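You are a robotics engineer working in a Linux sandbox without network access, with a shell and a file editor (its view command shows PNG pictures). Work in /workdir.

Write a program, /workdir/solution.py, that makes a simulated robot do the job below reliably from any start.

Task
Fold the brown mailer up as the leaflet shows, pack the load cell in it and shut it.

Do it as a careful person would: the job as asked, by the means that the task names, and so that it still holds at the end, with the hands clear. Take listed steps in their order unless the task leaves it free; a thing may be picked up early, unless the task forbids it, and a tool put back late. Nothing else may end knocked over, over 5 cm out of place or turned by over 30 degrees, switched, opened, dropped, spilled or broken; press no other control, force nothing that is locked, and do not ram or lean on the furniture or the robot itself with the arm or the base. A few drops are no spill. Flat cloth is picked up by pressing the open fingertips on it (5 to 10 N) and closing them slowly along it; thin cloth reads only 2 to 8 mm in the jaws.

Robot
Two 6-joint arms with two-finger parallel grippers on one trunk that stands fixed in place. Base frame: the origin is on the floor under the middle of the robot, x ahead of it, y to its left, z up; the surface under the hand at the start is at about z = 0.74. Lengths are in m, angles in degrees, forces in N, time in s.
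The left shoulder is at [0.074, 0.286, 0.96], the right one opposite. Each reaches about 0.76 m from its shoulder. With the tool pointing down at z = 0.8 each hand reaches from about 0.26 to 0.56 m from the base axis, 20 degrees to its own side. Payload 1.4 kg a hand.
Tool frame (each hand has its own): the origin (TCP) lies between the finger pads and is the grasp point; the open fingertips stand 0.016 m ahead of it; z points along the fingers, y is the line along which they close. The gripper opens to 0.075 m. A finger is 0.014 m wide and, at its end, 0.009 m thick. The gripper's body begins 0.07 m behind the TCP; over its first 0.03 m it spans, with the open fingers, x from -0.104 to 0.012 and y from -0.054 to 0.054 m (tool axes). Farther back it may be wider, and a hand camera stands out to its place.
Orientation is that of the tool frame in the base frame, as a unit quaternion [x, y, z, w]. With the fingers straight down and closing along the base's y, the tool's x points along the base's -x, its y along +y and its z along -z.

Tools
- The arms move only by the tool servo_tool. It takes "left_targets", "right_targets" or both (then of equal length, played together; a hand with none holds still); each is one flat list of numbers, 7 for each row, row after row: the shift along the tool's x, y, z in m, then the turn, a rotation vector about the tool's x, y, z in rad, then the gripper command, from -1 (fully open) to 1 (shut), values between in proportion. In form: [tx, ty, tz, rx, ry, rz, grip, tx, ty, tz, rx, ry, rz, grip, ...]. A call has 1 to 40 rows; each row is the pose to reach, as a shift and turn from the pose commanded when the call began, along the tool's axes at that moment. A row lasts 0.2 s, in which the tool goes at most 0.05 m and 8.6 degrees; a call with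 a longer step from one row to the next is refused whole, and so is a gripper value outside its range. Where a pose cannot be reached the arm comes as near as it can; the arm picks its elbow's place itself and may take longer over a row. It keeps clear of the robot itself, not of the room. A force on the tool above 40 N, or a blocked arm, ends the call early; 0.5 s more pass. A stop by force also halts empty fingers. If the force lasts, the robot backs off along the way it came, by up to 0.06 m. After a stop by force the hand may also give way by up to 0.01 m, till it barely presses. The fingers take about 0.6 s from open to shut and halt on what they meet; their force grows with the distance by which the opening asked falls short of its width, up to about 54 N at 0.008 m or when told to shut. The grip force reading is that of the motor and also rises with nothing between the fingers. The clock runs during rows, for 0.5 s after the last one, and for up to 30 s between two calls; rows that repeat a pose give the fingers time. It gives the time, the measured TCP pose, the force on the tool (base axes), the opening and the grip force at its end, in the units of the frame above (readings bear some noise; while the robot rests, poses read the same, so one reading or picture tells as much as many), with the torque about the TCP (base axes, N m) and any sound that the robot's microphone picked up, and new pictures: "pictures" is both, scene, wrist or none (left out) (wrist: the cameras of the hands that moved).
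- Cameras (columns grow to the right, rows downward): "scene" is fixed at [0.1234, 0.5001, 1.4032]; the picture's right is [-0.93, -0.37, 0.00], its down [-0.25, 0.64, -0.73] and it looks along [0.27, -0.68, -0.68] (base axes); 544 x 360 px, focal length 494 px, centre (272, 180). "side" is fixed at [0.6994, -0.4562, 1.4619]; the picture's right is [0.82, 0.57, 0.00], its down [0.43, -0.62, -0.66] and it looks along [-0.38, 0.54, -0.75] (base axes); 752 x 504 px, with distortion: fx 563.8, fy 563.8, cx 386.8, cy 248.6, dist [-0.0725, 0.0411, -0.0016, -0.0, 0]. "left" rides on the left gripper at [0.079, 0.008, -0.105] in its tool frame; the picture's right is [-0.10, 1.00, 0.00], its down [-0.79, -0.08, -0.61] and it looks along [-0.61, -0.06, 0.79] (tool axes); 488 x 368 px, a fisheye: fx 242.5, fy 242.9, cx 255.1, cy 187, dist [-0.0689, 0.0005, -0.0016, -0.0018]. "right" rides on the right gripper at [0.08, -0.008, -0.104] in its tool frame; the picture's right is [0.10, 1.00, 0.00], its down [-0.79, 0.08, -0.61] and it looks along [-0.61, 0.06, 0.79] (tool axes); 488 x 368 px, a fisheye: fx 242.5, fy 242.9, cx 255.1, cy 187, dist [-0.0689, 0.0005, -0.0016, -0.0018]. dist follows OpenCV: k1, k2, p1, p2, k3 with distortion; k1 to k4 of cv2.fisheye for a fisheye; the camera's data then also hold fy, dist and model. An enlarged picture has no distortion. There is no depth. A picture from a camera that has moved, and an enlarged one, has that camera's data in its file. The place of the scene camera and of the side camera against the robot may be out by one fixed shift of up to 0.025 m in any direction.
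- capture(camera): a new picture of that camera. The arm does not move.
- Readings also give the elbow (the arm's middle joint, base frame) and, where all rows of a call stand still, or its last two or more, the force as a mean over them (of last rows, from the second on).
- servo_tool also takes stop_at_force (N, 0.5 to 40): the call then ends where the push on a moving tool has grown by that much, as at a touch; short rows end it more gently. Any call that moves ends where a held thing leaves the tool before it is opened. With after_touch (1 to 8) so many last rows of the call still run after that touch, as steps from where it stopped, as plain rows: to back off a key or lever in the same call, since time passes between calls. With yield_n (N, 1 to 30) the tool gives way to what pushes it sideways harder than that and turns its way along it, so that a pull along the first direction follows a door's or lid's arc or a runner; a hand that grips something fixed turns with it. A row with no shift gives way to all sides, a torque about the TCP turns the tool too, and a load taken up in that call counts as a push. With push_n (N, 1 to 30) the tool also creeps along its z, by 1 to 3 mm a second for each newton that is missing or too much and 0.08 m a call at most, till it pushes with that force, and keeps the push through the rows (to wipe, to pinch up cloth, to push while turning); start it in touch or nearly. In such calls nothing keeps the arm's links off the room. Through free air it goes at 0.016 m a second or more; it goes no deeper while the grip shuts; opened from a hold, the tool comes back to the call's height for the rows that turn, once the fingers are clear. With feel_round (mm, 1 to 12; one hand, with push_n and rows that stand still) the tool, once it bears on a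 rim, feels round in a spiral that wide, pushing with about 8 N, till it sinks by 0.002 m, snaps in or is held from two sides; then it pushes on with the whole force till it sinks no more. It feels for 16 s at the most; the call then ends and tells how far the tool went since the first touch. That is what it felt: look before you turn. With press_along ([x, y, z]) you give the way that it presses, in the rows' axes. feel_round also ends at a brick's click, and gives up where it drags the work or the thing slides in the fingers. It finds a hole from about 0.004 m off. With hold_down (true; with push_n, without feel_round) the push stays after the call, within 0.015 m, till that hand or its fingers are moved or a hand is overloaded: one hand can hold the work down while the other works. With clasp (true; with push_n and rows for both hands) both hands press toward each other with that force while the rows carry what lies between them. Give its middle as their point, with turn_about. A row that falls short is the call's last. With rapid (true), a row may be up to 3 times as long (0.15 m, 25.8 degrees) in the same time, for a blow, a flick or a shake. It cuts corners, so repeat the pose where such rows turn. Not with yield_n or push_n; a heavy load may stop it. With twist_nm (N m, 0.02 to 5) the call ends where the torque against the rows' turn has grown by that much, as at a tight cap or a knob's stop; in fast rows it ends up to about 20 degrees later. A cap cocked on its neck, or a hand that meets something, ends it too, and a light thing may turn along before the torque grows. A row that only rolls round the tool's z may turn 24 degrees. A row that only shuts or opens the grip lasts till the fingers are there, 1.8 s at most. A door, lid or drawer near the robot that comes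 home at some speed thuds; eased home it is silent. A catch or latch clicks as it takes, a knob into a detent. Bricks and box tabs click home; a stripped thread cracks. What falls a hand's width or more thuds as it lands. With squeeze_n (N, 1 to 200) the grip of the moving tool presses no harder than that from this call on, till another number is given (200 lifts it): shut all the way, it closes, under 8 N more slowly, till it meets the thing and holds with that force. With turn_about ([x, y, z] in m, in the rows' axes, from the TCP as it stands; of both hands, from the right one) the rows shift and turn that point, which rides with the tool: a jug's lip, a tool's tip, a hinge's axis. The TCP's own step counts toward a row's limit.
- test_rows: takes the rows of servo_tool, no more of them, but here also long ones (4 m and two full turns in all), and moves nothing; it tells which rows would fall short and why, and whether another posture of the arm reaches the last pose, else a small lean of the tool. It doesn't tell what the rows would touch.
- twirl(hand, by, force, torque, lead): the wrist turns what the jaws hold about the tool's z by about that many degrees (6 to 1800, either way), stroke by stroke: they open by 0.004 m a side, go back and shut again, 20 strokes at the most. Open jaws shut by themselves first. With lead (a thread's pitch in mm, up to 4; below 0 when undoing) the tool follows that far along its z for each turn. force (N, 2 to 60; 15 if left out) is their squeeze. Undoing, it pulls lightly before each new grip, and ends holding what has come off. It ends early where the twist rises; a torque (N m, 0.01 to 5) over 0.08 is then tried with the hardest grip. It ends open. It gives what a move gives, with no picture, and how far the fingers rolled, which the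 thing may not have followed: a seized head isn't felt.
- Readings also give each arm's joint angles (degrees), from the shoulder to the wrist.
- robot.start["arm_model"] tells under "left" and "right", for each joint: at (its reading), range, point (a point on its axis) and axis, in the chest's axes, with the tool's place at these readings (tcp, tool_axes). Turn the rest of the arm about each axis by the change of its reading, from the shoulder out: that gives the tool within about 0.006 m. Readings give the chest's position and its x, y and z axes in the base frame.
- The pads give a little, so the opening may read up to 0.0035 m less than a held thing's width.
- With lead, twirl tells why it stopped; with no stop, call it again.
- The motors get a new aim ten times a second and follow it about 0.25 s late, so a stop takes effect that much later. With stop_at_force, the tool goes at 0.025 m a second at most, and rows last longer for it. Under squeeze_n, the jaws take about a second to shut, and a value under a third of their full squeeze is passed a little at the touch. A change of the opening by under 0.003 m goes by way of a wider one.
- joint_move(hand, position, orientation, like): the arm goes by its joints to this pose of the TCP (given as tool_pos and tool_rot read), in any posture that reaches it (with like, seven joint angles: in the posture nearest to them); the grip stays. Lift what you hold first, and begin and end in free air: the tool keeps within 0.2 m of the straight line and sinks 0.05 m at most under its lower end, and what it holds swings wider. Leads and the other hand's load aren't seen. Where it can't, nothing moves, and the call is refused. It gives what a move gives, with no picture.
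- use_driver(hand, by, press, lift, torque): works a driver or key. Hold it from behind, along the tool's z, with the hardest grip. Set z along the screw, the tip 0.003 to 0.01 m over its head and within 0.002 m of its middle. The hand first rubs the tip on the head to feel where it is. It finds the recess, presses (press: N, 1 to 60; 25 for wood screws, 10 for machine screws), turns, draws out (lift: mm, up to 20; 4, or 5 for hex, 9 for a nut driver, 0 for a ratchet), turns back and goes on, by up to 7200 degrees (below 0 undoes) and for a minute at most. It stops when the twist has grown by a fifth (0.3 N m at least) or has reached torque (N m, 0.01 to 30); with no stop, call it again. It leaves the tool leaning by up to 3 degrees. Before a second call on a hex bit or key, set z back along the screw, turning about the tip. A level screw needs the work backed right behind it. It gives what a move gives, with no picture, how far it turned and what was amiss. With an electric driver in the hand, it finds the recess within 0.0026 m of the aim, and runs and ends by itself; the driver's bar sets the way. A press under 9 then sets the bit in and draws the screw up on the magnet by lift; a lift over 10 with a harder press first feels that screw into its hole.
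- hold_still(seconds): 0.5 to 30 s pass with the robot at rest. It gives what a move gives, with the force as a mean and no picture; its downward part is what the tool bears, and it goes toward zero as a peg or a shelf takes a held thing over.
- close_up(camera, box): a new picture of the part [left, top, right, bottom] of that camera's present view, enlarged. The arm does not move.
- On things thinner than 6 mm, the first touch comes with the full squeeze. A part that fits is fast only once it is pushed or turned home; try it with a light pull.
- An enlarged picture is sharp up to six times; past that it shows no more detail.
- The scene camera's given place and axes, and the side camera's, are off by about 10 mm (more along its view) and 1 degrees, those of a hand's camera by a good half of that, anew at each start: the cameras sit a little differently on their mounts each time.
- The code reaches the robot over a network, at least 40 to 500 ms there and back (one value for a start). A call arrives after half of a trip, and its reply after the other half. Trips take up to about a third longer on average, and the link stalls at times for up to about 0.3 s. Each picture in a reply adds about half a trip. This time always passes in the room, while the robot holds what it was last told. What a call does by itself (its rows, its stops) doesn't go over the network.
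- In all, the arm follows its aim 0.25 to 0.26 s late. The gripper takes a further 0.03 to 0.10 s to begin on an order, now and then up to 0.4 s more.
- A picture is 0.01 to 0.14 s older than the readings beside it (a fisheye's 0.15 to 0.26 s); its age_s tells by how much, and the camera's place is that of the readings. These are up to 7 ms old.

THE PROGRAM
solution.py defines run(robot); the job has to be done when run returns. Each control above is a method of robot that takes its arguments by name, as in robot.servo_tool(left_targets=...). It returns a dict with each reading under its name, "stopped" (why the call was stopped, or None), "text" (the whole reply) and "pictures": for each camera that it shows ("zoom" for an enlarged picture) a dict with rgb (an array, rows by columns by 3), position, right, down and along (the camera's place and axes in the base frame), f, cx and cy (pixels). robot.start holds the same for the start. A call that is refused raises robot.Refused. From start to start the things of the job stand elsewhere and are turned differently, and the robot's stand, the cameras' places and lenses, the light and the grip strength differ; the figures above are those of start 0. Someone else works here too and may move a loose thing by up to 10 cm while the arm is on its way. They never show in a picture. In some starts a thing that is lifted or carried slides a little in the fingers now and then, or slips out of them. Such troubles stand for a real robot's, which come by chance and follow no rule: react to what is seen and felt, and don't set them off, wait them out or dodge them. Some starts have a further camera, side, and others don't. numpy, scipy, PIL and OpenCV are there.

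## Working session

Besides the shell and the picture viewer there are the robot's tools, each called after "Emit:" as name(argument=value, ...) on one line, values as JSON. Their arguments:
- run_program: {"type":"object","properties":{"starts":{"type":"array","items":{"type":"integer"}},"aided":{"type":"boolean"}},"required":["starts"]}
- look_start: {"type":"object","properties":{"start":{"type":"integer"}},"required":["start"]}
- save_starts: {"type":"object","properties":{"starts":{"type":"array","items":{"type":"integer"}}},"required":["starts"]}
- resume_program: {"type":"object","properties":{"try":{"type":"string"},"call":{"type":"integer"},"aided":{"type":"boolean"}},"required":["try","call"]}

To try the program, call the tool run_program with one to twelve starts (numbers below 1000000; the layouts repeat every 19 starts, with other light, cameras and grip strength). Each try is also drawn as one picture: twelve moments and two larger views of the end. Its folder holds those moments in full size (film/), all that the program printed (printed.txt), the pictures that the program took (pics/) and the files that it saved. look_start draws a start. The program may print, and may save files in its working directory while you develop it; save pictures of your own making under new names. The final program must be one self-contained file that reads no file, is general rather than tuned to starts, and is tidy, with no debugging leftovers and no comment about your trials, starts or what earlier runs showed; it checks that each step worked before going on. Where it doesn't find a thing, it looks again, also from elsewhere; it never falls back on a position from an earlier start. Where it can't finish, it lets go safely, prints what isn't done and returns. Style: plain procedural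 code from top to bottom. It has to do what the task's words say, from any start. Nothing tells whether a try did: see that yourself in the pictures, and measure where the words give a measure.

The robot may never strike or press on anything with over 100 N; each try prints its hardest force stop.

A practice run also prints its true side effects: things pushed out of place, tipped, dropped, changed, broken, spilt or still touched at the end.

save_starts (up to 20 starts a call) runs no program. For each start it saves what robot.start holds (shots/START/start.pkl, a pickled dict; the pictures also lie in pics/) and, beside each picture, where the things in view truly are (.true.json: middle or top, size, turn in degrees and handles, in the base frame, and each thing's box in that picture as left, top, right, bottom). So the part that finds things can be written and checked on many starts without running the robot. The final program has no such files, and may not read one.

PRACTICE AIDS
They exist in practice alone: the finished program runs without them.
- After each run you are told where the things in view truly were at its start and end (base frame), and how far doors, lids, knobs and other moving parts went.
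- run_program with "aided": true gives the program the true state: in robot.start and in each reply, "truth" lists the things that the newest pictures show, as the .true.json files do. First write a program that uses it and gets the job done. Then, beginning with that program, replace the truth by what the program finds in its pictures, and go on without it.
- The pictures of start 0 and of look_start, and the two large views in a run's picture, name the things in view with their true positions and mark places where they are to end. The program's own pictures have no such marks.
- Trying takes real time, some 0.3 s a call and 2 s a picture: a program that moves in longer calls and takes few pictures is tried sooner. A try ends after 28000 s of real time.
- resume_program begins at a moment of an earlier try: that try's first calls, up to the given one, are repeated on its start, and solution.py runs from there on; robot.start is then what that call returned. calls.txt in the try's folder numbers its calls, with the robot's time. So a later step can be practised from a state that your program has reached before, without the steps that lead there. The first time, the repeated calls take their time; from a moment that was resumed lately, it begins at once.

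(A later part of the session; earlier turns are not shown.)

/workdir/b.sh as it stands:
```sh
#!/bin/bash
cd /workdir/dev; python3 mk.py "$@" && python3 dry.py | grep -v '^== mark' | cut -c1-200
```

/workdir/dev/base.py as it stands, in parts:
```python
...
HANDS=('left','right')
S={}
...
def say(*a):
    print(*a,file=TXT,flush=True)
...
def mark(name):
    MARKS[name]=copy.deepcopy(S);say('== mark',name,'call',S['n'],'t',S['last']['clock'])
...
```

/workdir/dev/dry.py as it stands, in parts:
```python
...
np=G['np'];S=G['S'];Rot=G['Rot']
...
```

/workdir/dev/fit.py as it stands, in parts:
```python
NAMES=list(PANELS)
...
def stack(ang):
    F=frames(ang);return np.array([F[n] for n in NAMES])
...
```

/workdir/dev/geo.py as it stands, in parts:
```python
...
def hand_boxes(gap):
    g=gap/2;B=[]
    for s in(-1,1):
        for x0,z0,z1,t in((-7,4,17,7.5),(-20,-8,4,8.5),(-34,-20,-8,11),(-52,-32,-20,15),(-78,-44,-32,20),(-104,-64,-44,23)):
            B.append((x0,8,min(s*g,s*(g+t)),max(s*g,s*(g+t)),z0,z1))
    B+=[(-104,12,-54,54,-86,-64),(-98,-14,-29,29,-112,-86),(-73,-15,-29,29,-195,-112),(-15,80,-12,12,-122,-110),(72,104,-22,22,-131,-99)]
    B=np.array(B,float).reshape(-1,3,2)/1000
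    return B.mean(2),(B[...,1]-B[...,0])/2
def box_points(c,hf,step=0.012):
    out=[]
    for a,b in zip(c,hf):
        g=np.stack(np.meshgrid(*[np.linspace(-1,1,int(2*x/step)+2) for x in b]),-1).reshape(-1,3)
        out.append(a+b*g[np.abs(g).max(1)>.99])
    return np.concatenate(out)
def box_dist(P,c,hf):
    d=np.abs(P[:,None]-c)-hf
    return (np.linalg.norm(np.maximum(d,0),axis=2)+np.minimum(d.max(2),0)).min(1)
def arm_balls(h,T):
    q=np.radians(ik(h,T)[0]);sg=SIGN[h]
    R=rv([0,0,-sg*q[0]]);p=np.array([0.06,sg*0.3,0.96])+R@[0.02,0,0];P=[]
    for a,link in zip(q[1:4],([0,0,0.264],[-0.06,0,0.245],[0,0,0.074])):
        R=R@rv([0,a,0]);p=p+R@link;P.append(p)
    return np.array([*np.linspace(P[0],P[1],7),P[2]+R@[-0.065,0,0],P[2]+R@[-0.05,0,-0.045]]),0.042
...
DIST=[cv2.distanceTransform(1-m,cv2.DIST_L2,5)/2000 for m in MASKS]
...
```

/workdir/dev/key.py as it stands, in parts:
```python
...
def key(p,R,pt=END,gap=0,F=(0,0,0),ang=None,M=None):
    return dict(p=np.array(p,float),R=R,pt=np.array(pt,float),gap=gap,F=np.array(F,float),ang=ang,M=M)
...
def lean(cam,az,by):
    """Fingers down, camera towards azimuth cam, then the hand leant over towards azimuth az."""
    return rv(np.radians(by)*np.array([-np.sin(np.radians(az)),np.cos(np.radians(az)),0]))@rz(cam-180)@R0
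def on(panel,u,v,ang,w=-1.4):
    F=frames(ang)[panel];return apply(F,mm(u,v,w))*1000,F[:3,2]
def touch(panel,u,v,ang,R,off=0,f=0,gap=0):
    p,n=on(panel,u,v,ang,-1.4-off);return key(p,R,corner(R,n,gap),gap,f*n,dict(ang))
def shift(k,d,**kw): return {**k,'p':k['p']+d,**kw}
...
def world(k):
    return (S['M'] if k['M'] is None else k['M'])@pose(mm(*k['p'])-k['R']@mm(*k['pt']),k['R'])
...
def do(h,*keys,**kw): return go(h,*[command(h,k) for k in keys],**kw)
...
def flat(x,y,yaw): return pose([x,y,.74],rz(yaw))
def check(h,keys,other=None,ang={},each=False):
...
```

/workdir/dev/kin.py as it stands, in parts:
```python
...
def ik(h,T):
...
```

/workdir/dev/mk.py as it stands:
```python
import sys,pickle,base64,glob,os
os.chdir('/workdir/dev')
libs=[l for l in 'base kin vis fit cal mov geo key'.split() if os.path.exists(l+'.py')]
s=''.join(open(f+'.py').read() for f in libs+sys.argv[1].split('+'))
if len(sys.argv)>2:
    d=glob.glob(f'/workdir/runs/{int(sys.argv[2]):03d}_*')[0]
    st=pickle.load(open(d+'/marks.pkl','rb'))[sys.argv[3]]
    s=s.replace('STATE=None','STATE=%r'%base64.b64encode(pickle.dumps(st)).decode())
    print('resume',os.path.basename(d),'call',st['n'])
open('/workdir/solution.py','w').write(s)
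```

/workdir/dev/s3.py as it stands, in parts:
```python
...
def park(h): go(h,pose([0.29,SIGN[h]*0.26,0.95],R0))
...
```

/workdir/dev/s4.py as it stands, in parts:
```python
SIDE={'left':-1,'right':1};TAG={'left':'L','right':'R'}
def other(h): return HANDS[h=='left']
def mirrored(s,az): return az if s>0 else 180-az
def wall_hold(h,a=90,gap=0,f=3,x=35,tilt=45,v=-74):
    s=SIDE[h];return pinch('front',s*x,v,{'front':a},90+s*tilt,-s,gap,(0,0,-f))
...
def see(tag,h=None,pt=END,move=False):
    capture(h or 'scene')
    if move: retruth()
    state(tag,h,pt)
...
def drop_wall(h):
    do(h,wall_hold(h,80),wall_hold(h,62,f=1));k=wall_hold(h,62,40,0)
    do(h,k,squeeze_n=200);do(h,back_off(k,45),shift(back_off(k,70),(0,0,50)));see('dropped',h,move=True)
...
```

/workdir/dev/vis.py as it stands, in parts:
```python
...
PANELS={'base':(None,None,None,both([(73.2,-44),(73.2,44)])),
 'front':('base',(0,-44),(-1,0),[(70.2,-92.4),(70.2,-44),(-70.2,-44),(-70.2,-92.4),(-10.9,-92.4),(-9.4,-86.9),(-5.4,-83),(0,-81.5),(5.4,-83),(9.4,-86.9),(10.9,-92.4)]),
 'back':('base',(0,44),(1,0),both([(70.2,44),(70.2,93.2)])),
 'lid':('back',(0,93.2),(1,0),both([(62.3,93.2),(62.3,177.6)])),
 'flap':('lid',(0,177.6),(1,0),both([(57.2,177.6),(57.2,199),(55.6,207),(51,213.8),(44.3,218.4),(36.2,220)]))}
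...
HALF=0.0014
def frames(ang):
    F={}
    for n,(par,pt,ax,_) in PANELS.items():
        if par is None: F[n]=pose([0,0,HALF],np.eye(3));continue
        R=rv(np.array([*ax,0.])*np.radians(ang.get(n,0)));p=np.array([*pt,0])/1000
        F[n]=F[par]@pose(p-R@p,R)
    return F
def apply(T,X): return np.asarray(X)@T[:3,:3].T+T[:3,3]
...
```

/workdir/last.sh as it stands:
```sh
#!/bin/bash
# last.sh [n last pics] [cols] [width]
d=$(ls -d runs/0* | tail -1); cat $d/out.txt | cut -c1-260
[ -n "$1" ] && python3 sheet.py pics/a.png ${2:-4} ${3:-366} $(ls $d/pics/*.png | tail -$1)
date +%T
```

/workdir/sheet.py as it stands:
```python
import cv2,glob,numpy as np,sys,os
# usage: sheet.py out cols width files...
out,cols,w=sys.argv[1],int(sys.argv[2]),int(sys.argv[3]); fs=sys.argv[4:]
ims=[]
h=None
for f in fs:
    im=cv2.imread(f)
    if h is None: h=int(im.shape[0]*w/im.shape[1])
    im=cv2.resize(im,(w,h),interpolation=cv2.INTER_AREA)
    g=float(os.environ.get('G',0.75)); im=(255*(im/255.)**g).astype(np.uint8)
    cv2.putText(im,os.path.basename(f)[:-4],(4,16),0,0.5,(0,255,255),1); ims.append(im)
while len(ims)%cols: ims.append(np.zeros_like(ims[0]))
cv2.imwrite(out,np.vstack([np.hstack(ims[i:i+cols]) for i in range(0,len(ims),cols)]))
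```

```bash
cd /workdir; ./last.sh 6 3 488
```

```text
held t 309.6 l [-34.7 -44.4  32.5] F [ 0.4  0.1 -3.8] | front=89.4 back=63.1 outerR=89.4 topR=81.5 innerR=97.6 | [0.461, 0.108, 0.742] -81.0 0
rreach=-204@0 rdeck=108@0 rtable=68@0 r_flap=-1@1 lreach=46@0 ldeck=139@0 ltable=40@0 l_flap=-1@2 hands=39@2
  File "solution.py", line 33, in run
  File "solution.py", line 629, in main
  File "solution.py", line 431, in do
  File "solution.py", line 429, in command
    if ik(h,C)[1]<0.5 or m<-5: raise RuntimeError(f'out of reach {h} {q} {k["p"]}')
RuntimeError: out of reach right [ 20.2  80.   13.   99.6  32.8 -75.1] [106.3 108.7 128.3]
== mark end call 175 t 309.6
10:01:51
```

```bash
cd /workdir; cat > dev/e15.py <<'E'
def main():
    S['only']=['outerR','topR','innerR','front','back','lid','flap'];h='right'
    R=lean(0,-60,40);sg=np.sign(R[1,1])
    def K(b,l=0,off=0,f=0):
        p,n=on('flap',30,205,{'back':b,'lid':l},-1.4-off);return key(p,R,(0,sg*37,17.5),74,f*n,{'back':b,'lid':l})
    say(check(h,[K(63,0,10),K(75),K(90),K(90,30)],wall_hold('left')))
    k=K(63,0,10);do(h,shift(k,(80,0,20)),k)
    for b,l in ((68,0),(74,0),(80,0),(86,0),(90,4),(90,10)):
        do(h,K(b,l,f=1),step=.008,hold=1);see(str(b),h)
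    k=K(80,0,10);do(h,k,shift(k,(80,0,20)));see('free',h)
    park(h);drop_wall('left');mark('backup')
E
./b.sh s1+s3+s4+e15 44 end
```

```text
resume 044_start10 call 175
rreach=45@0 rdeck=111@3 rtable=114@0 r_flap=10@0 lreach=46@0 ldeck=139@0 ltable=40@0 l_flap=-1@3 hands=-10@0
DRY 176 {'hands': 5}
DRY 180 {'hands': 6}
DRY 181 {'hands': 5}
```

```bash
cd /workdir; sed -i "s/lean(0,-60,40)/lean(0,-40,45)/; s/on('flap',30,205/on('flap',36,205/" dev/e15.py; ./b.sh s1+s3+s4+e15 44 end
```

```text
resume 044_start10 call 175
rreach=61@0 rdeck=126@3 rtable=119@0 r_flap=10@0 lreach=46@0 ldeck=139@0 ltable=40@0 l_flap=-1@3 hands=11@0
```

Emit:
resume_program(try="044_start10", call=175, aided=true)

```text
start 10: the program ran to its end; ended at 335 s after 20 calls; force stops 0; side effects: none; picture: runs/045_start10/film.png
truly, at the start (base frame, m): brown mailer middle [0.4, 0.043, 0.741], turned -73.0 degrees; load cell middle [0.547, -0.141, 0.758], turned 27.0 degrees; brown mailer inside top [0.404, 0.044, 0.743], turned -73.0 degrees; brown mailer left front ear middle [0.31, 0.108, 0.741], turned to -0.0 degrees (shut 90.0, open 0.0); red cable nut middle [0.435, -0.377, 0.897], turned -90.0 degrees; brown mailer left outer wall middle [0.371, 0.137, 0.741], turned to -0.0 degrees (shut 90.0, open 0.0); cable bushing middle [0.435, -0.377, 0.881], turned -90.0 degrees; brown mailer left wall top middle [0.363, 0.163, 0.741], turned to -0.0 degrees (shut 90.0, open 0.0); brown mailer front wall middle [0.335, 0.023, 0.741], turned to 0.0 degrees (shut 90.0, open 0.0); blue head plate middle [0.435, -0.377, 0.869], turned -90.0 degrees; brown mailer left inner wall middle [0.355, 0.189, 0.741], turned to -0.0 degrees (shut 90.0, open 0.0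); rubber middle [0.435, -0.377, 0.855], turned -90.0 degrees; neck disc middle [0.435, -0.377, 0.842], turned -90.0 degrees; brown mailer left back ear middle [0.438, 0.148, 0.741], turned to 0.0 degrees (shut 90.0, open 0.0); rubber middle [0.435, -0.377, 0.83], turned -90.0 degrees; brown mailer back wall middle [0.466, 0.064, 0.741], turned to -0.0 degrees (shut 90.0, open 0.0)
truly, at the end (base frame, m): brown mailer middle [0.457, 0.107, 0.741], turned -80.0 degrees; load cell middle [0.544, -0.101, 0.758], turned 30.0 degrees; brown mailer inside top [0.461, 0.108, 0.743], turned -80.0 degrees; brown mailer left front ear middle [0.411, 0.179, 0.767], turned to 59.7 degrees (shut 90.0, open 0.0); brown mailer left lid wing middle [0.503, 0.196, 0.831], turned to 0.8 degrees (shut 90.0, open 0.0); brown mailer front wall middle [0.409, 0.099, 0.765], turned to 79.2 degrees (shut 90.0, open 0.0); brown mailer left outer wall middle [0.439, 0.204, 0.742], turned to 0.6 degrees (shut 90.0, open 0.0); brown mailer left wall top middle [0.434, 0.231, 0.742], turned to 0.9 degrees (shut 90.0, open 0.0); brown mailer left inner wall middle [0.429, 0.258, 0.743], turned to 0.3 degrees (shut 90.0, open 0.0); brown mailer left back ear middle [0.49, 0.203, 0.764], turned to 0.9 degrees (shut 90.0, open 0.0); brown mailer lid middle [0.517, 0.118, 0.831], turned to 10.7 degrees (shut 90.0, open 0.0); brown mailer tuck flap middle [0.522, 0.119, 0.894], turned to 1.4 degrees (shut 90.0, open 0.0); red cable nut middle [0.435, -0.377, 0.897], turned -90.0 degrees; cable bushing middle [0.435, -0.377, 0.881], turned -90.0 degrees; blue head plate middle [0.435, -0.377, 0.869], turned -90.0 degrees; brown mailer back wall middle [0.507, 0.116, 0.765], turned to 74.0 degrees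 (shut 90.0, open 0.0)
truly, parts that move: brown mailer left front ear turns from 90 (shut) to 0 (open) degrees: -0 at the start, -0 to 76 on the way, 59.7 at the end; brown mailer left outer wall turns from 90 (shut) to 0 (open) degrees: -0 at the start, -0 to 1.7 on the way, 0.6 at the end; brown mailer left wall top turns from 90 (shut) to 0 (open) degrees: -0 at the start, -0 to 1.1 on the way, 0.9 at the end; brown mailer front wall turns from 90 (shut) to 0 (open) degrees: 0 at the start, 0 to 90.2 on the way, 79.2 at the end; brown mailer left inner wall turns from 90 (shut) to 0 (open) degrees: -0 at the start, -0 to 0.3 on the way, 0.3 at the end; brown mailer left back ear turns from 90 (shut) to 0 (open) degrees: 0 at the start, 0 to 0.9 on the way, 0.9 at the end; brown mailer back wall turns from 90 (shut) to 0 (open) degrees: -0 at the start, -0 to 74.7 on the way, 74 at the end; brown mailer right front ear turns from 90 (shut) to 0 (open) degrees: 89.2 at the start, 89.1 to 89.3 on the way, 89.1 at the end
```

```bash
cd /workdir; ./last.sh 6 3 488
```

```text
rreach=61@0 rdeck=126@3 rtable=119@0 r_flap=10@0 lreach=46@0 ldeck=139@0 ltable=40@0 l_flap=-1@3 hands=11@0
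68 t 315.9 r [ 32.6  79.  138.2] F [-0.1 -1.5  0.1] | front=89.5 back=68.9 outerR=89.4 topR=81.5 lid=2.5 innerR=97.6 | [0.461, 0.108, 0.742] -80.0 0
74 t 317.6 r [ 31.3  61.5 142.9] F [-0.  -1.3  0. ] | front=89.5 back=73.3 outerR=89.4 topR=81.5 lid=4.7 innerR=97.6 | [0.461, 0.108, 0.742] -80.0 0
80 t 319.1 r [ 31.6  45.6 145.3] F [ 0.3 -1.8  0.4] | front=89.5 back=74.0 outerR=89.4 topR=81.5 lid=10.5 innerR=97.6 flap=2.8 | [0.461, 0.108, 0.742] -80.0 0
86 t 320.7 r [ 31.8  29.1 146. ] F [ 0.5 -2.1  0.8] | front=89.6 back=74.5 outerR=89.4 topR=81.5 lid=16.3 innerR=97.6 flap=4.4 | [0.461, 0.108, 0.742] -81.0 0
90 t 322.3 r [ 32.    9.5 144.6] F [ 0.6 -2.4  1.1] | front=90.0 back=74.6 outerR=89.4 topR=81.5 lid=24.4 innerR=97.6 flap=4.4 | [0.461, 0.108, 0.742] -81.0 1
90 t 323.7 r [ 31.9  -3.5 142.2] F [ 0.7 -2.3  1. ] | front=90.2 back=74.7 outerR=89.4 topR=81.5 lid=29.8 innerR=97.6 flap=4.4 | [0.461, 0.108, 0.742] -81.0 1
free t 325.7 r [110.4  51.9 159.5] F [ 0.4 -0.8  0.8] | front=89.5 back=74.4 outerR=89.4 topR=81.5 lid=11.8 innerR=97.6 | [0.461, 0.108, 0.741] -80.0 0
dropped t 334.5 l [-86.9 -77.3 119.7] F [-0.2 -0.3  0.7] | front=79.2 back=74.0 outerR=89.3 topR=81.5 lid=10.7 innerR=97.6 | [0.457, 0.107, 0.741] -80.0 0
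== mark backup call 195 t 334.5
== mark end call 195 t 334.5
10:04:05
```

```bash
cd /workdir/dev; cat > lib.py <<'E'
import os
os.chdir('/workdir/dev')
for f in 'base kin vis fit cal mov geo key'.split(): exec(open('/workdir/dev/'+f+'.py').read())
from functools import lru_cache
@lru_cache(None)
def hand_pts(gap):
    c,hf=hand_boxes(gap);return box_points(c,hf,0.005),box_points(c,hf,0.012),c,hf
def gaps(h,k,other=None,ang=None,skip=(),tip=8):
    """clearances (mm); points within tip mm of the finger ends are ignored against panels in skip"""
    M=S['M'] if k['M'] is None else k['M'];T=world(k);L,Lc,c,hf=hand_pts(round(k['gap']));P=apply(T,L);F=stack(k['ang'] or ang or {});out={}
    out['reach']=ik(h,T)[1]
    balls,r=arm_balls(h,T);D=(np.array([[0,0,.86]]),np.array([[.207,.41,.025]]))
    out['deck']=1000*min(box_dist(P,*D).min(),box_dist(balls,*D).min()-r)
    body=L[:,2]<0.0175-tip/1000
    out['table']=1000*(P[L[:,2]<-.02,2].min()-.74);out['tipz']=1000*(P[:,2].min()-.74)
    Q=apply(np.linalg.inv(M),P)
    for i,n in enumerate(NAMES):
        l=apply(np.linalg.inv(F[i]),Q[body] if n in skip else Q);uv=np.clip(np.round((l[:,:2]*1000+[200,150])*2),0,799).astype(int)
        out[n]=1000*(np.hypot(DIST[i][uv[:,1],uv[:,0]],l[:,2]).min()-HALF)
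    if other:
        o=HANDS[h=='left'];U=world(other);_,Oc,oc,ohf=hand_pts(round(other['gap']));ob,_=arm_balls(o,U)
        A=np.linalg.inv(U)@T;B=np.linalg.inv(A)
        out['hands']=1000*min(box_dist(apply(A,Lc),oc,ohf).min(),box_dist(apply(B,Oc),c,hf).min(),box_dist(apply(np.linalg.inv(U),balls),oc,ohf).min()-r,box_dist(apply(np.linalg.inv(T),ob),c,hf).min()-r,np.linalg.norm(balls[:,None]-ob,axis=2).min()-2*r)
    return out
def low_(g,lim=20): return ' '.join(f'{n}={v:.0f}' for n,v in sorted(g.items(),key=lambda x:x[1]) if v<lim)
def table(h,keys,other=None,ang=None,skip=(),lim=20):
    for i,k in enumerate(keys): print(' ',i,k['p'],low_(gaps(h,k,other,ang,skip),lim))
def render(items,ang,name='/workdir/pics/a.png',views=((-90,20),(0,10),(-90,89)),scale=1.3,M=None):
    """items: list of keys (mailer frame)"""
    ims=[]
    for az,el in views:
        d=np.array([np.cos(np.radians(el))*np.cos(np.radians(az)),np.cos(np.radians(el))*np.sin(np.radians(az)),np.sin(np.radians(el))]);r=np.cross([0,0,1],d);r/=np.linalg.norm(r);u=np.cross(d,r)
        im=np.full((460,520,3),255,np.uint8);px=lambda X:np.c_[260+scale*1000*X@r,300-scale*1000*X@u].astype(np.int32)
        for n,F in frames(ang).items(): cv2.polylines(im,[px(apply(F,np.c_[np.array(PANELS[n][3])/1000,np.zeros(len(PANELS[n][3]))]))],True,(30,90,160),1,cv2.LINE_AA)
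        for k,col in zip(items,[(200,0,0),(0,140,0),(0,0,220),(120,120,120)]*5):
            T=np.linalg.inv(S['M'])@world(k)
            for c,hf in zip(*hand_boxes(k['gap'])):
                X=apply(T,c+hf*np.array([[a,b,e] for a in(-1,1) for b in(-1,1) for e in(-1,1)]));cv2.polylines(im,[cv2.convexHull(px(X))],True,col,1,cv2.LINE_AA)
        ims.append(im)
    cv2.imwrite(name,np.hstack(ims))
E
cat > a12.py <<'E'
exec(open('/workdir/dev/lib.py').read());exec(open('s3.py').read());exec(open('s4.py').read())
import itertools
S['dq']={h:np.zeros(6) for h in HANDS}
Ms=[flat(.43,.03,-90),flat(.43,.15,-90)]
def score(wall,e,u,v,off,cam,az,by,back):
    w={}
    for M,h in ((Ms[0],'left'),(Ms[1],'right')):
        S['M']=M;s=SIDE[h];name=wall[0]+'ear'+TAG[h]
        A={'front':88,'back':back,name:e}
        if wall=='front':A['bear'+TAG[h]]=82
        k=touch(name,s*u,v,A,lean(mirrored(s,cam),mirrored(s,az),by),off)
        if ik(h,world(k))[1]<3: return -9,{}
        g=gaps(h,k,wall_hold(other(h),tilt=35));
        g[name]=gaps(h,k,skip=(name,),tip=16)[name]+6 if off==0 else g[name]+4
        g['tipz']+=8;g['table']-=6;g['hands']-=10;g['deck']-=15;g['reach']*=2
        for n in('base','outer'+TAG[h]):g[n]+=6
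        for n,x in g.items():w[n]=min(w.get(n,99),x)
    return min(w.values()),w
for wall,v,cases in (('back',68,((0,18),(30,0),(90,0),(125,0),(155,0))),('front',-64,((0,14),(90,0),(155,0)))):
  for e,off in cases:
    res=[]
    for cam,az,by in itertools.product((-120,-90,-60,-30,0,30),(-60,-45,-30,-15,0,15),(25,35,45,55)):
        sc,w=score(wall,e,99,v,off,cam,az,by,68);res.append((sc,cam,az,by,w))
    res.sort(key=lambda r:-r[0]);print(wall,e)
    for r in res[:5]:print('  %.0f'%r[0],r[1:4],low_(r[4],r[0]+6))
E
time python3 a12.py
```

```text
back 0
  15 (-60, 0, 45) wingR=15 wingL=15 tipz=15 bearR=16 bearL=16
  14 (-90, 0, 45) tipz=14 bearR=17 bearL=17 wingL=20 wingR=20
  13 (-90, -15, 45) bearR=13 bearL=13 tipz=14
  13 (-120, -15, 45) bearR=13 bearL=13 table=15 wingR=18 wingL=18
  13 (-60, -15, 45) bearR=13 bearL=13 wingR=14 wingL=14 tipz=17
back 30
  12 (-60, 15, 55) reach=12 bearR=12 bearL=12 wingR=13 wingL=13
  12 (0, -60, 45) bearL=12 bearR=12 hands=16
  12 (0, -60, 55) bearL=12 bearR=12 fearL=12 fearR=12 front=17
  12 (-120, -60, 35) bearL=12 bearR=12
  11 (-90, -60, 45) bearR=11 bearL=11 wingL=17 wingR=17
back 90
  17 (-120, -30, 55) bearL=17 bearR=17 back=19
  17 (-120, -15, 45) back=17 bearL=17 bearR=17 wingL=22 wingR=22
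  16 (-90, -45, 55) bearL=16 bearR=16 back=20 table=22
  16 (-120, -30, 45) bearL=16 bearR=16 back=19
  16 (-120, -45, 55) bearL=16 bearR=16 back=21
back 125
  18 (-90, -60, 45) bearR=18 bearL=18 back=19 base=22 wingL=22 wingR=22 outerR=23 outerL=23
  16 (-120, -60, 45) back=16 bearL=18 bearR=18 wingL=19 wingR=19
  16 (-120, -30, 55) wingL=16 wingR=16 back=17 bearL=21 bearR=21
  15 (30, -15, 55) table=15 back=16 hands=17 bearL=21 bearR=21
  15 (-60, -45, 45) back=15 bearL=17 bearR=17 wingL=17 wingR=17 hands=21
back 155
  9 (-90, -60, 45) back=9 wingL=12 wingR=12
  7 (-120, -60, 45) fearR=7 fearL=7 back=12
  6 (-120, -45, 55) wingL=6 wingR=6 fearR=9 fearL=9 back=11
  6 (-90, -45, 55) wingL=6 wingR=6 back=10
  5 (-120, -30, 55) wingL=5 wingR=5 back=7
front 0
  18 (0, -15, 35) fearR=18 fearL=18 hands=23 front=23 tipz=23
  18 (0, -30, 45) fearR=18 fearL=18 tipz=22
  18 (0, -15, 45) fearL=18 fearR=18 table=23 tipz=23
  18 (30, -15, 45) fearL=18 fearR=18 deck=18 tipz=21
  18 (30, -15, 35) fearL=18 fearR=18 deck=22 tipz=23
front 90
  14 (-90, -45, 45) fearR=14 fearL=14 bearR=14 bearL=14 front=15 outerR=17 outerL=17
  14 (-120, -30, 45) bearR=14 bearL=14 outerR=15 outerL=15 fearL=16 fearR=16 base=18
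  14 (-120, -45, 45) fearR=14 fearL=14 bearR=15 bearL=15 outerR=16 outerL=16 base=18 front=19
  13 (-120, -30, 35) fearL=13 fearR=13 bearL=14 bearR=14 outerR=17 outerL=17
  13 (-120, -45, 55) table=13 outerL=14 outerR=14 fearR=15 fearL=15 bearR=15 bearL=15 base=16 tipz=19 front=19
front 155
  6 (-30, 0, 45) front=6 hands=6 fearL=10 fearR=10
  5 (-90, -15, 45) front=5 wingL=7 wingR=7 fearR=7 fearL=7 bearR=8 bearL=8
  5 (-90, -30, 25) fearL=5 fearR=5 front=5
  4 (-120, -15, 45) front=4 fearR=7 fearL=7 bearL=8 bearR=8
  4 (-90, -15, 35) wingR=4 wingL=4 front=7 fearL=7 fearR=7 bearL=8 bearR=8
real	1m6.989s
user	1m6.500s
sys	0m0.308s
```

```bash
cd /workdir; ls; ls dev; cat b.sh; cat last.sh; wc -l dev/*.py
```

```text
b.sh
dev
last.sh
pics
runs
sheet.py
shots
solution.py
start0
tools_rect.py
a1.py
a10.py
a11.py
a12.py
a2.py
a3.py
a4.py
a5.py
a6.py
a7.py
a8.py
a9.py
base.py
cal.py
cal10.pkl
dry.py
e1.py
e10.py
e11.py
e12.py
e13.py
e14.py
e15.py
e2.py
e3.py
e4.py
e5.py
e6.py
e7.py
e8.py
e9.py
errs.py
fit.py
geo.py
key.py
kin.py
kin0.py
lib.py
mk.py
mov.py
s1.py
s2.py
s3.py
s4.py
vis.py
#!/bin/bash
cd /workdir/dev; python3 mk.py "$@" && python3 dry.py | grep -v '^== mark' | cut -c1-200
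#!/bin/bash
# last.sh [n last pics] [cols] [width]
d=$(ls -d runs/0* | tail -1); cat $d/out.txt | cut -c1-260
[ -n "$1" ] && python3 sheet.py pics/a.png ${2:-4} ${3:-366} $(ls $d/pics/*.png | tail -$1)
date +%T
   19 dev/a1.py
   11 dev/a10.py
    7 dev/a11.py
   25 dev/a12.py
   21 dev/a2.py
   26 dev/a3.py
   27 dev/a4.py
   29 dev/a5.py
    7 dev/a6.py
   20 dev/a7.py
   12 dev/a8.py
   24 dev/a9.py
  102 dev/base.py
   34 dev/cal.py
   25 dev/dry.py
   11 dev/e1.py
   14 dev/e10.py
    6 dev/e11.py
    8 dev/e12.py
   18 dev/e13.py
    8 dev/e14.py
   11 dev/e15.py
   12 dev/e2.py
   26 dev/e3.py
   11 dev/e4.py
   18 dev/e5.py
   13 dev/e6.py
   18 dev/e7.py
   18 dev/e8.py
    6 dev/e9.py
    6 dev/errs.py
   82 dev/fit.py
   72 dev/geo.py
   50 dev/key.py
   26 dev/kin.py
   26 dev/kin0.py
   40 dev/lib.py
   10 dev/mk.py
   41 dev/mov.py
   53 dev/s1.py
   18 dev/s2.py
   36 dev/s3.py
   83 dev/s4.py
   44 dev/vis.py
 1174 total
```

```bash
cd /workdir/dev; cat base.py kin.py mov.py
```

```text
import numpy as np, pickle, cv2
from scipy.spatial.transform import Rotation as Rot
HANDS=('left','right')
S={}
LOG=[]
def rv(v): return Rot.from_rotvec(v).as_matrix()
def rz(d): return rv([0,0,np.radians(d)])
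def rx(d): return rv([np.radians(d),0,0])
def ry(d): return rv([0,np.radians(d),0])
R0=np.diag([-1.,1,-1])
def pose(p,R):
    T=np.eye(4);T[:3,:3]=R;T[:3,3]=p;return T
def reading(h,r=None):
    r=r or S['last']
    return pose(r[h+'_tool_pos'],Rot.from_quat(r[h+'_tool_rot']).as_matrix())
import copy,base64,time,traceback
from scipy.optimize import least_squares
np.set_printoptions(suppress=True,linewidth=200,precision=1)
STATE=None
TXT=open('out.txt','a') if __name__!='__main__' else None
def say(*a):
    print(*a,file=TXT,flush=True)
def run(robot):
    global ROBOT
    ROBOT=robot
    if STATE: S.update(pickle.loads(base64.b64decode(STATE)))
    else:
        S['last']=robot.start
        S['cmd']={h:reading(h) for h in HANDS}
        S['grip']={h:float(np.clip(1-2*robot.start[h+'_opening']/0.075,-1,1)) for h in HANDS}
        S['truth']={};S['n']=-1;S['dq']={h:np.zeros(6) for h in HANDS}
        note(robot.start)
    try: main()
    except Exception:
        say('\n'.join(l for l in traceback.format_exc().split('\n') if 'File' in l or 'Error' in l))
    finally:
        mark('end');pickle.dump(LOG,open('log.pkl','wb'));pickle.dump(MARKS,open('marks.pkl','wb'))
MARKS={}
def mark(name):
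    MARKS[name]=copy.deepcopy(S);say('== mark',name,'call',S['n'],'t',S['last']['clock'])
def note(r):
    S['n']+=1
    if 'left_tool_pos' in r: S['last']={k:v for k,v in r.items() if k!='pictures'}
    for t in r.get('truth',[]) or []: S['truth'][t['name']]=t
    LOG.append((S['n'],r,{h:S['cmd'][h].copy() for h in HANDS},copy.deepcopy(S.get('belief'))))
    return r
def between(A,B,u):
    w=Rot.from_matrix(A[:3,:3].T@B[:3,:3]).as_rotvec()
    return pose(A[:3,3]+(B[:3,3]-A[:3,3])*u,A[:3,:3]@rv(w*u))
def nrows(A,B,step,turn):
    d=np.linalg.norm(A[:3,3]-B[:3,3]);a=np.degrees(Rot.from_matrix(A[:3,:3].T@B[:3,:3]).magnitude())
    return max(1,int(np.ceil(max(d/step,a/turn)-1e-9)))
def play(paths,pictures='none',**kw):
    """paths: hand -> list of (T,grip)"""
    n=max(len(p) for p in paths.values())
    paths={h:p+[p[-1]]*(n-len(p)) for h,p in paths.items()}
    args={};m=min(n,40)
    for h,p in paths.items():
        C=np.linalg.inv(S['cmd'][h]);rows=[]
        for T,g in p[:m]:
            D=C@T;rows+=[*D[:3,3],*Rot.from_matrix(D[:3,:3]).as_rotvec(),g]
        args[h+'_targets']=[float(x) for x in rows]
    r=ROBOT.servo_tool(pictures=pictures if m==n else 'none',**args,**kw)
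    if r['stopped']: say('STOP',r['stopped']);m=int(r['stopped'].split('row ')[1].split()[0]) if 'row ' in r['stopped'] else m
    for h,p in paths.items(): S['cmd'][h]=p[m-1][0].copy();S['grip'][h]=p[m-1][1]
    for k in r:
        if not k.startswith(('left','right','chest','stopped','text','clock','truth','pictures')) or 'reach' in k: say('!!',k,r[k])
    rest={h:p[m:] for h,p in paths.items()}
    if r['stopped']:
        aims={h:(S['cmd'][h],S['grip'][h]) for h in HANDS}
        S['cmd']={h:reading(h,r) for h in HANDS};note(r)
        if 'stop_at_force' in kw: return r
        if 'left the tool' not in r['stopped']: raise RuntimeError('stopped')
        back={h:path(h,[aims[h]]) for h in HANDS};k=max(len(p) for p in back.values())
        return play({h:back[h]+[aims[h]]*(k-len(back[h]))+rest.get(h,[]) for h in HANDS},pictures,**kw)
    note(r)
    if any('reach' in k for k in r): raise RuntimeError('short')
    return play(rest,pictures,**kw) if m<n else r
def path(h,pts,step=0.03,turn=7,hold=0):
    A=S['cmd'][h];g0=S['grip'][h];out=[]
    for B in pts:
        g=g0
        if isinstance(B,tuple): B,g=B
        n=nrows(A,B,step,turn)
        out+=[(between(A,B,(i+1)/n),g0+(g-g0)*(i+1)/n) for i in range(n)]
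        A=B;g0=g
    return out+[out[-1]]*hold
def go(h,*pts,step=0.03,turn=7,hold=0,**kw):
    return play({h:path(h,pts,step,turn,hold)},**kw)
def go2(L,R,step=0.03,turn=7,hold=0,**kw):
    return play({'left':path('left',L,step,turn,hold),'right':path('right',R,step,turn,hold)},**kw)
def zoom(c,box):
    return note(ROBOT.close_up(camera=c,box=[int(b) for b in box]))['pictures']['zoom']
def capture(c):
    return note(ROBOT.capture(camera=c))['pictures'][c]
def mailer():
    t=S['truth']['brown mailer'];return pose([*t['centre'][:2],0.74],rz(t['yaw']))
def angles():
    return ' '.join(''.join(w[0] for w in n.split()[2:])+'=%.0f'%t['now'] for n,t in sorted(S['truth'].items()) if 'now' in t and abs(t['now'])>0.5)
def show(h,tag=''):
    D=reading(h);C=S['cmd'][h]
    say(tag,h,'t',S['last']['clock'],'read',np.round(D[:3,3]*1000,1),'err',np.round((D[:3,3]-C[:3,3])*1000,1),'rot',np.round(np.degrees(Rot.from_matrix(D[:3,:3]@C[:3,:3].T).as_rotvec()),1),'F',S['last'][h+'_wrist_force'])

# ---- arm kinematics
SIGN={'left':1,'right':-1}
LIMITS=np.array([[-148,173],[-88,118],[2,175],[-88,88],[2,178],[-118,118]],float)
def fk(h,q):
    sg=SIGN[h];q=np.radians(q)
    R=rv([0,0,-sg*q[0]]);p=np.array([0.06,sg*0.3,0.96])+R@[0.02,0,0]
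    for a,link in zip(q[1:4],([0,0,0.264],[-0.06,0,0.245],[0,0,0.074])):
        R=R@rv([0,a,0]);p=p+R@link
    R=R@rv([-sg*(q[4]-np.pi/2),0,0])@rv([0,0,-sg*q[5]])
    return pose(p+R@[0.0441,0,0.1663],R)
def ik(h,T):
    sg=SIGN[h];R=T[:3,:3]
    w=T[:3,3]-R@[0.0441,0,0.1663]-[0.06,sg*0.3,0.96]
    a=np.arctan2(w[1],w[0]);L=rv([0,0,-a])@R
    pitch=np.arctan2(L[0,2],L[2,2])%(2*np.pi);roll=-np.arcsin(L[1,2])
    K=rv([-roll,0,0])@rv([0,-pitch,0])@L
    r=np.hypot(w[0],w[1])-0.02-0.074*np.sin(pitch);z=w[2]-0.074*np.cos(pitch)
    fore=np.hypot(0.06,0.245);bend=np.arctan2(0.06,0.245)
    c=(r*r+z*z-0.264**2-fore**2)/(2*0.264*fore)
    e=np.arccos(np.clip(c,-1,1))
    q2=np.arctan2(r,z)-np.arctan2(fore*np.sin(e),0.264+fore*np.cos(e));q3=e+bend
    q=np.degrees([-sg*a,q2,q3,pitch-q2-q3,np.pi/2-sg*roll,-sg*np.arctan2(K[1,0],K[0,0])])
    margin=min(np.min(q-LIMITS[:,0]),np.min(LIMITS[:,1]-q),(0.985-c)*200)
    return q,margin
def joints(h,r): return np.delete(r[h+'_joint angles'],2)

def to_cmd(h,T):
    q,m=ik(h,T);q=q-S['dq'][h];C=fk(h,q)
    if ik(h,C)[1]<1 or m<-5: raise RuntimeError(f'out of reach {h} {q} {T[:3,3]}')
    return C
def mm(*p): return np.array(p,float)/1000
def at(p,R,pt=(0,0,16)):
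    """Tool pose (world) that puts the tool point pt (mm) at p (mm, mailer frame), R in the mailer frame."""
    return S['M']@pose(mm(*p)-R@mm(*pt),R)
def mv(h,*pts,**kw):
    return go(h,*[(to_cmd(h,p[0]),p[1]) if isinstance(p,tuple) else to_cmd(h,p) for p in pts],**kw)
def where(h,pt=(0,0,16)): return apply(np.linalg.inv(S['M'])@true_pose(h),mm(*pt))*1000
def aim(h,pt=(0,0,16)): return apply(np.linalg.inv(S['M'])@fk(h,ik(h,S['cmd'][h])[0]+S['dq'][h]),mm(*pt))*1000
def rep(h,tag='',pt=(0,0,16)):
    t=S['truth']['brown mailer']
    say(tag,h,'t',S['last']['clock'],'aim',aim(h,pt),'at',where(h,pt),'F',S['M'][:3,:3].T@np.array(S['last'].get(h+'_mean force',S['last'][h+'_wrist_force'])),'|',angles(),t['centre'],t['yaw'],t['tilt'])
def snap(c='scene',r=0.16,p=(0,0,30)):
    P=ROBOT.start['pictures'].get(c) if c not in S.setdefault('cams',{}) else S['cams'][c]
    if P is None: P=capture(c)
    S['cams'][c]={k:v for k,v in P.items() if k!='rgb'}
    X=apply(np.linalg.inv(cam_pose(P))@S['M'],mm(*p));q=project(P,X);w=P['f']*r/X[2]
    W,H=(544,360) if c=='scene' else (752,504)
    return zoom(c,[max(0,q[0]-w),max(0,q[1]-w*.66),min(W,q[0]+w),min(H,q[1]+w*.66)])
STIFF=np.array([80,80,80,10,10,10.])
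def jac(h,q,pt=(0,0,0)):
    T=fk(h,q);J=[]
    for k in range(6):
        B=fk(h,q+np.eye(6)[k]*1e-3);J.append(apply(B,mm(*pt))-apply(T,mm(*pt)))
    return np.array(J).T/np.radians(1e-3)
def cmd(h,p,R,pt=(0,0,17.5),F=(0,0,0)):
    """Command that brings tool point pt to p (mailer frame) and makes it push there with F."""
    q,m=ik(h,at(p,R,pt))
    q=q-S['dq'][h]+np.degrees(jac(h,q,pt).T@(S['M'][:3,:3]@F)/STIFF);C=fk(h,q)
    if ik(h,C)[1]<0.5 or m<-5: raise RuntimeError(f'out of reach {h} {q} {p}')
    return C
def force(h,pt=(0,0,17.5)):
    q=ik(h,reading(h))[0];tau=STIFF*np.radians(ik(h,S['cmd'][h])[0]-q);w=1/np.array([1,1,1,.25,.25,.25])
    return S['M'][:3,:3].T@np.linalg.lstsq(jac(h,q,pt).T*w[:,None],tau*w,rcond=None)[0]
def rep(h,tag='',pt=(0,0,17.5)):
    t=S['truth']['brown mailer']
    say(tag,h[0],'t',S['last']['clock'],'at',where(h,pt),'F',force(h,pt),'|',angles(),'|',t['centre'],t['yaw'],t['tilt'])
```

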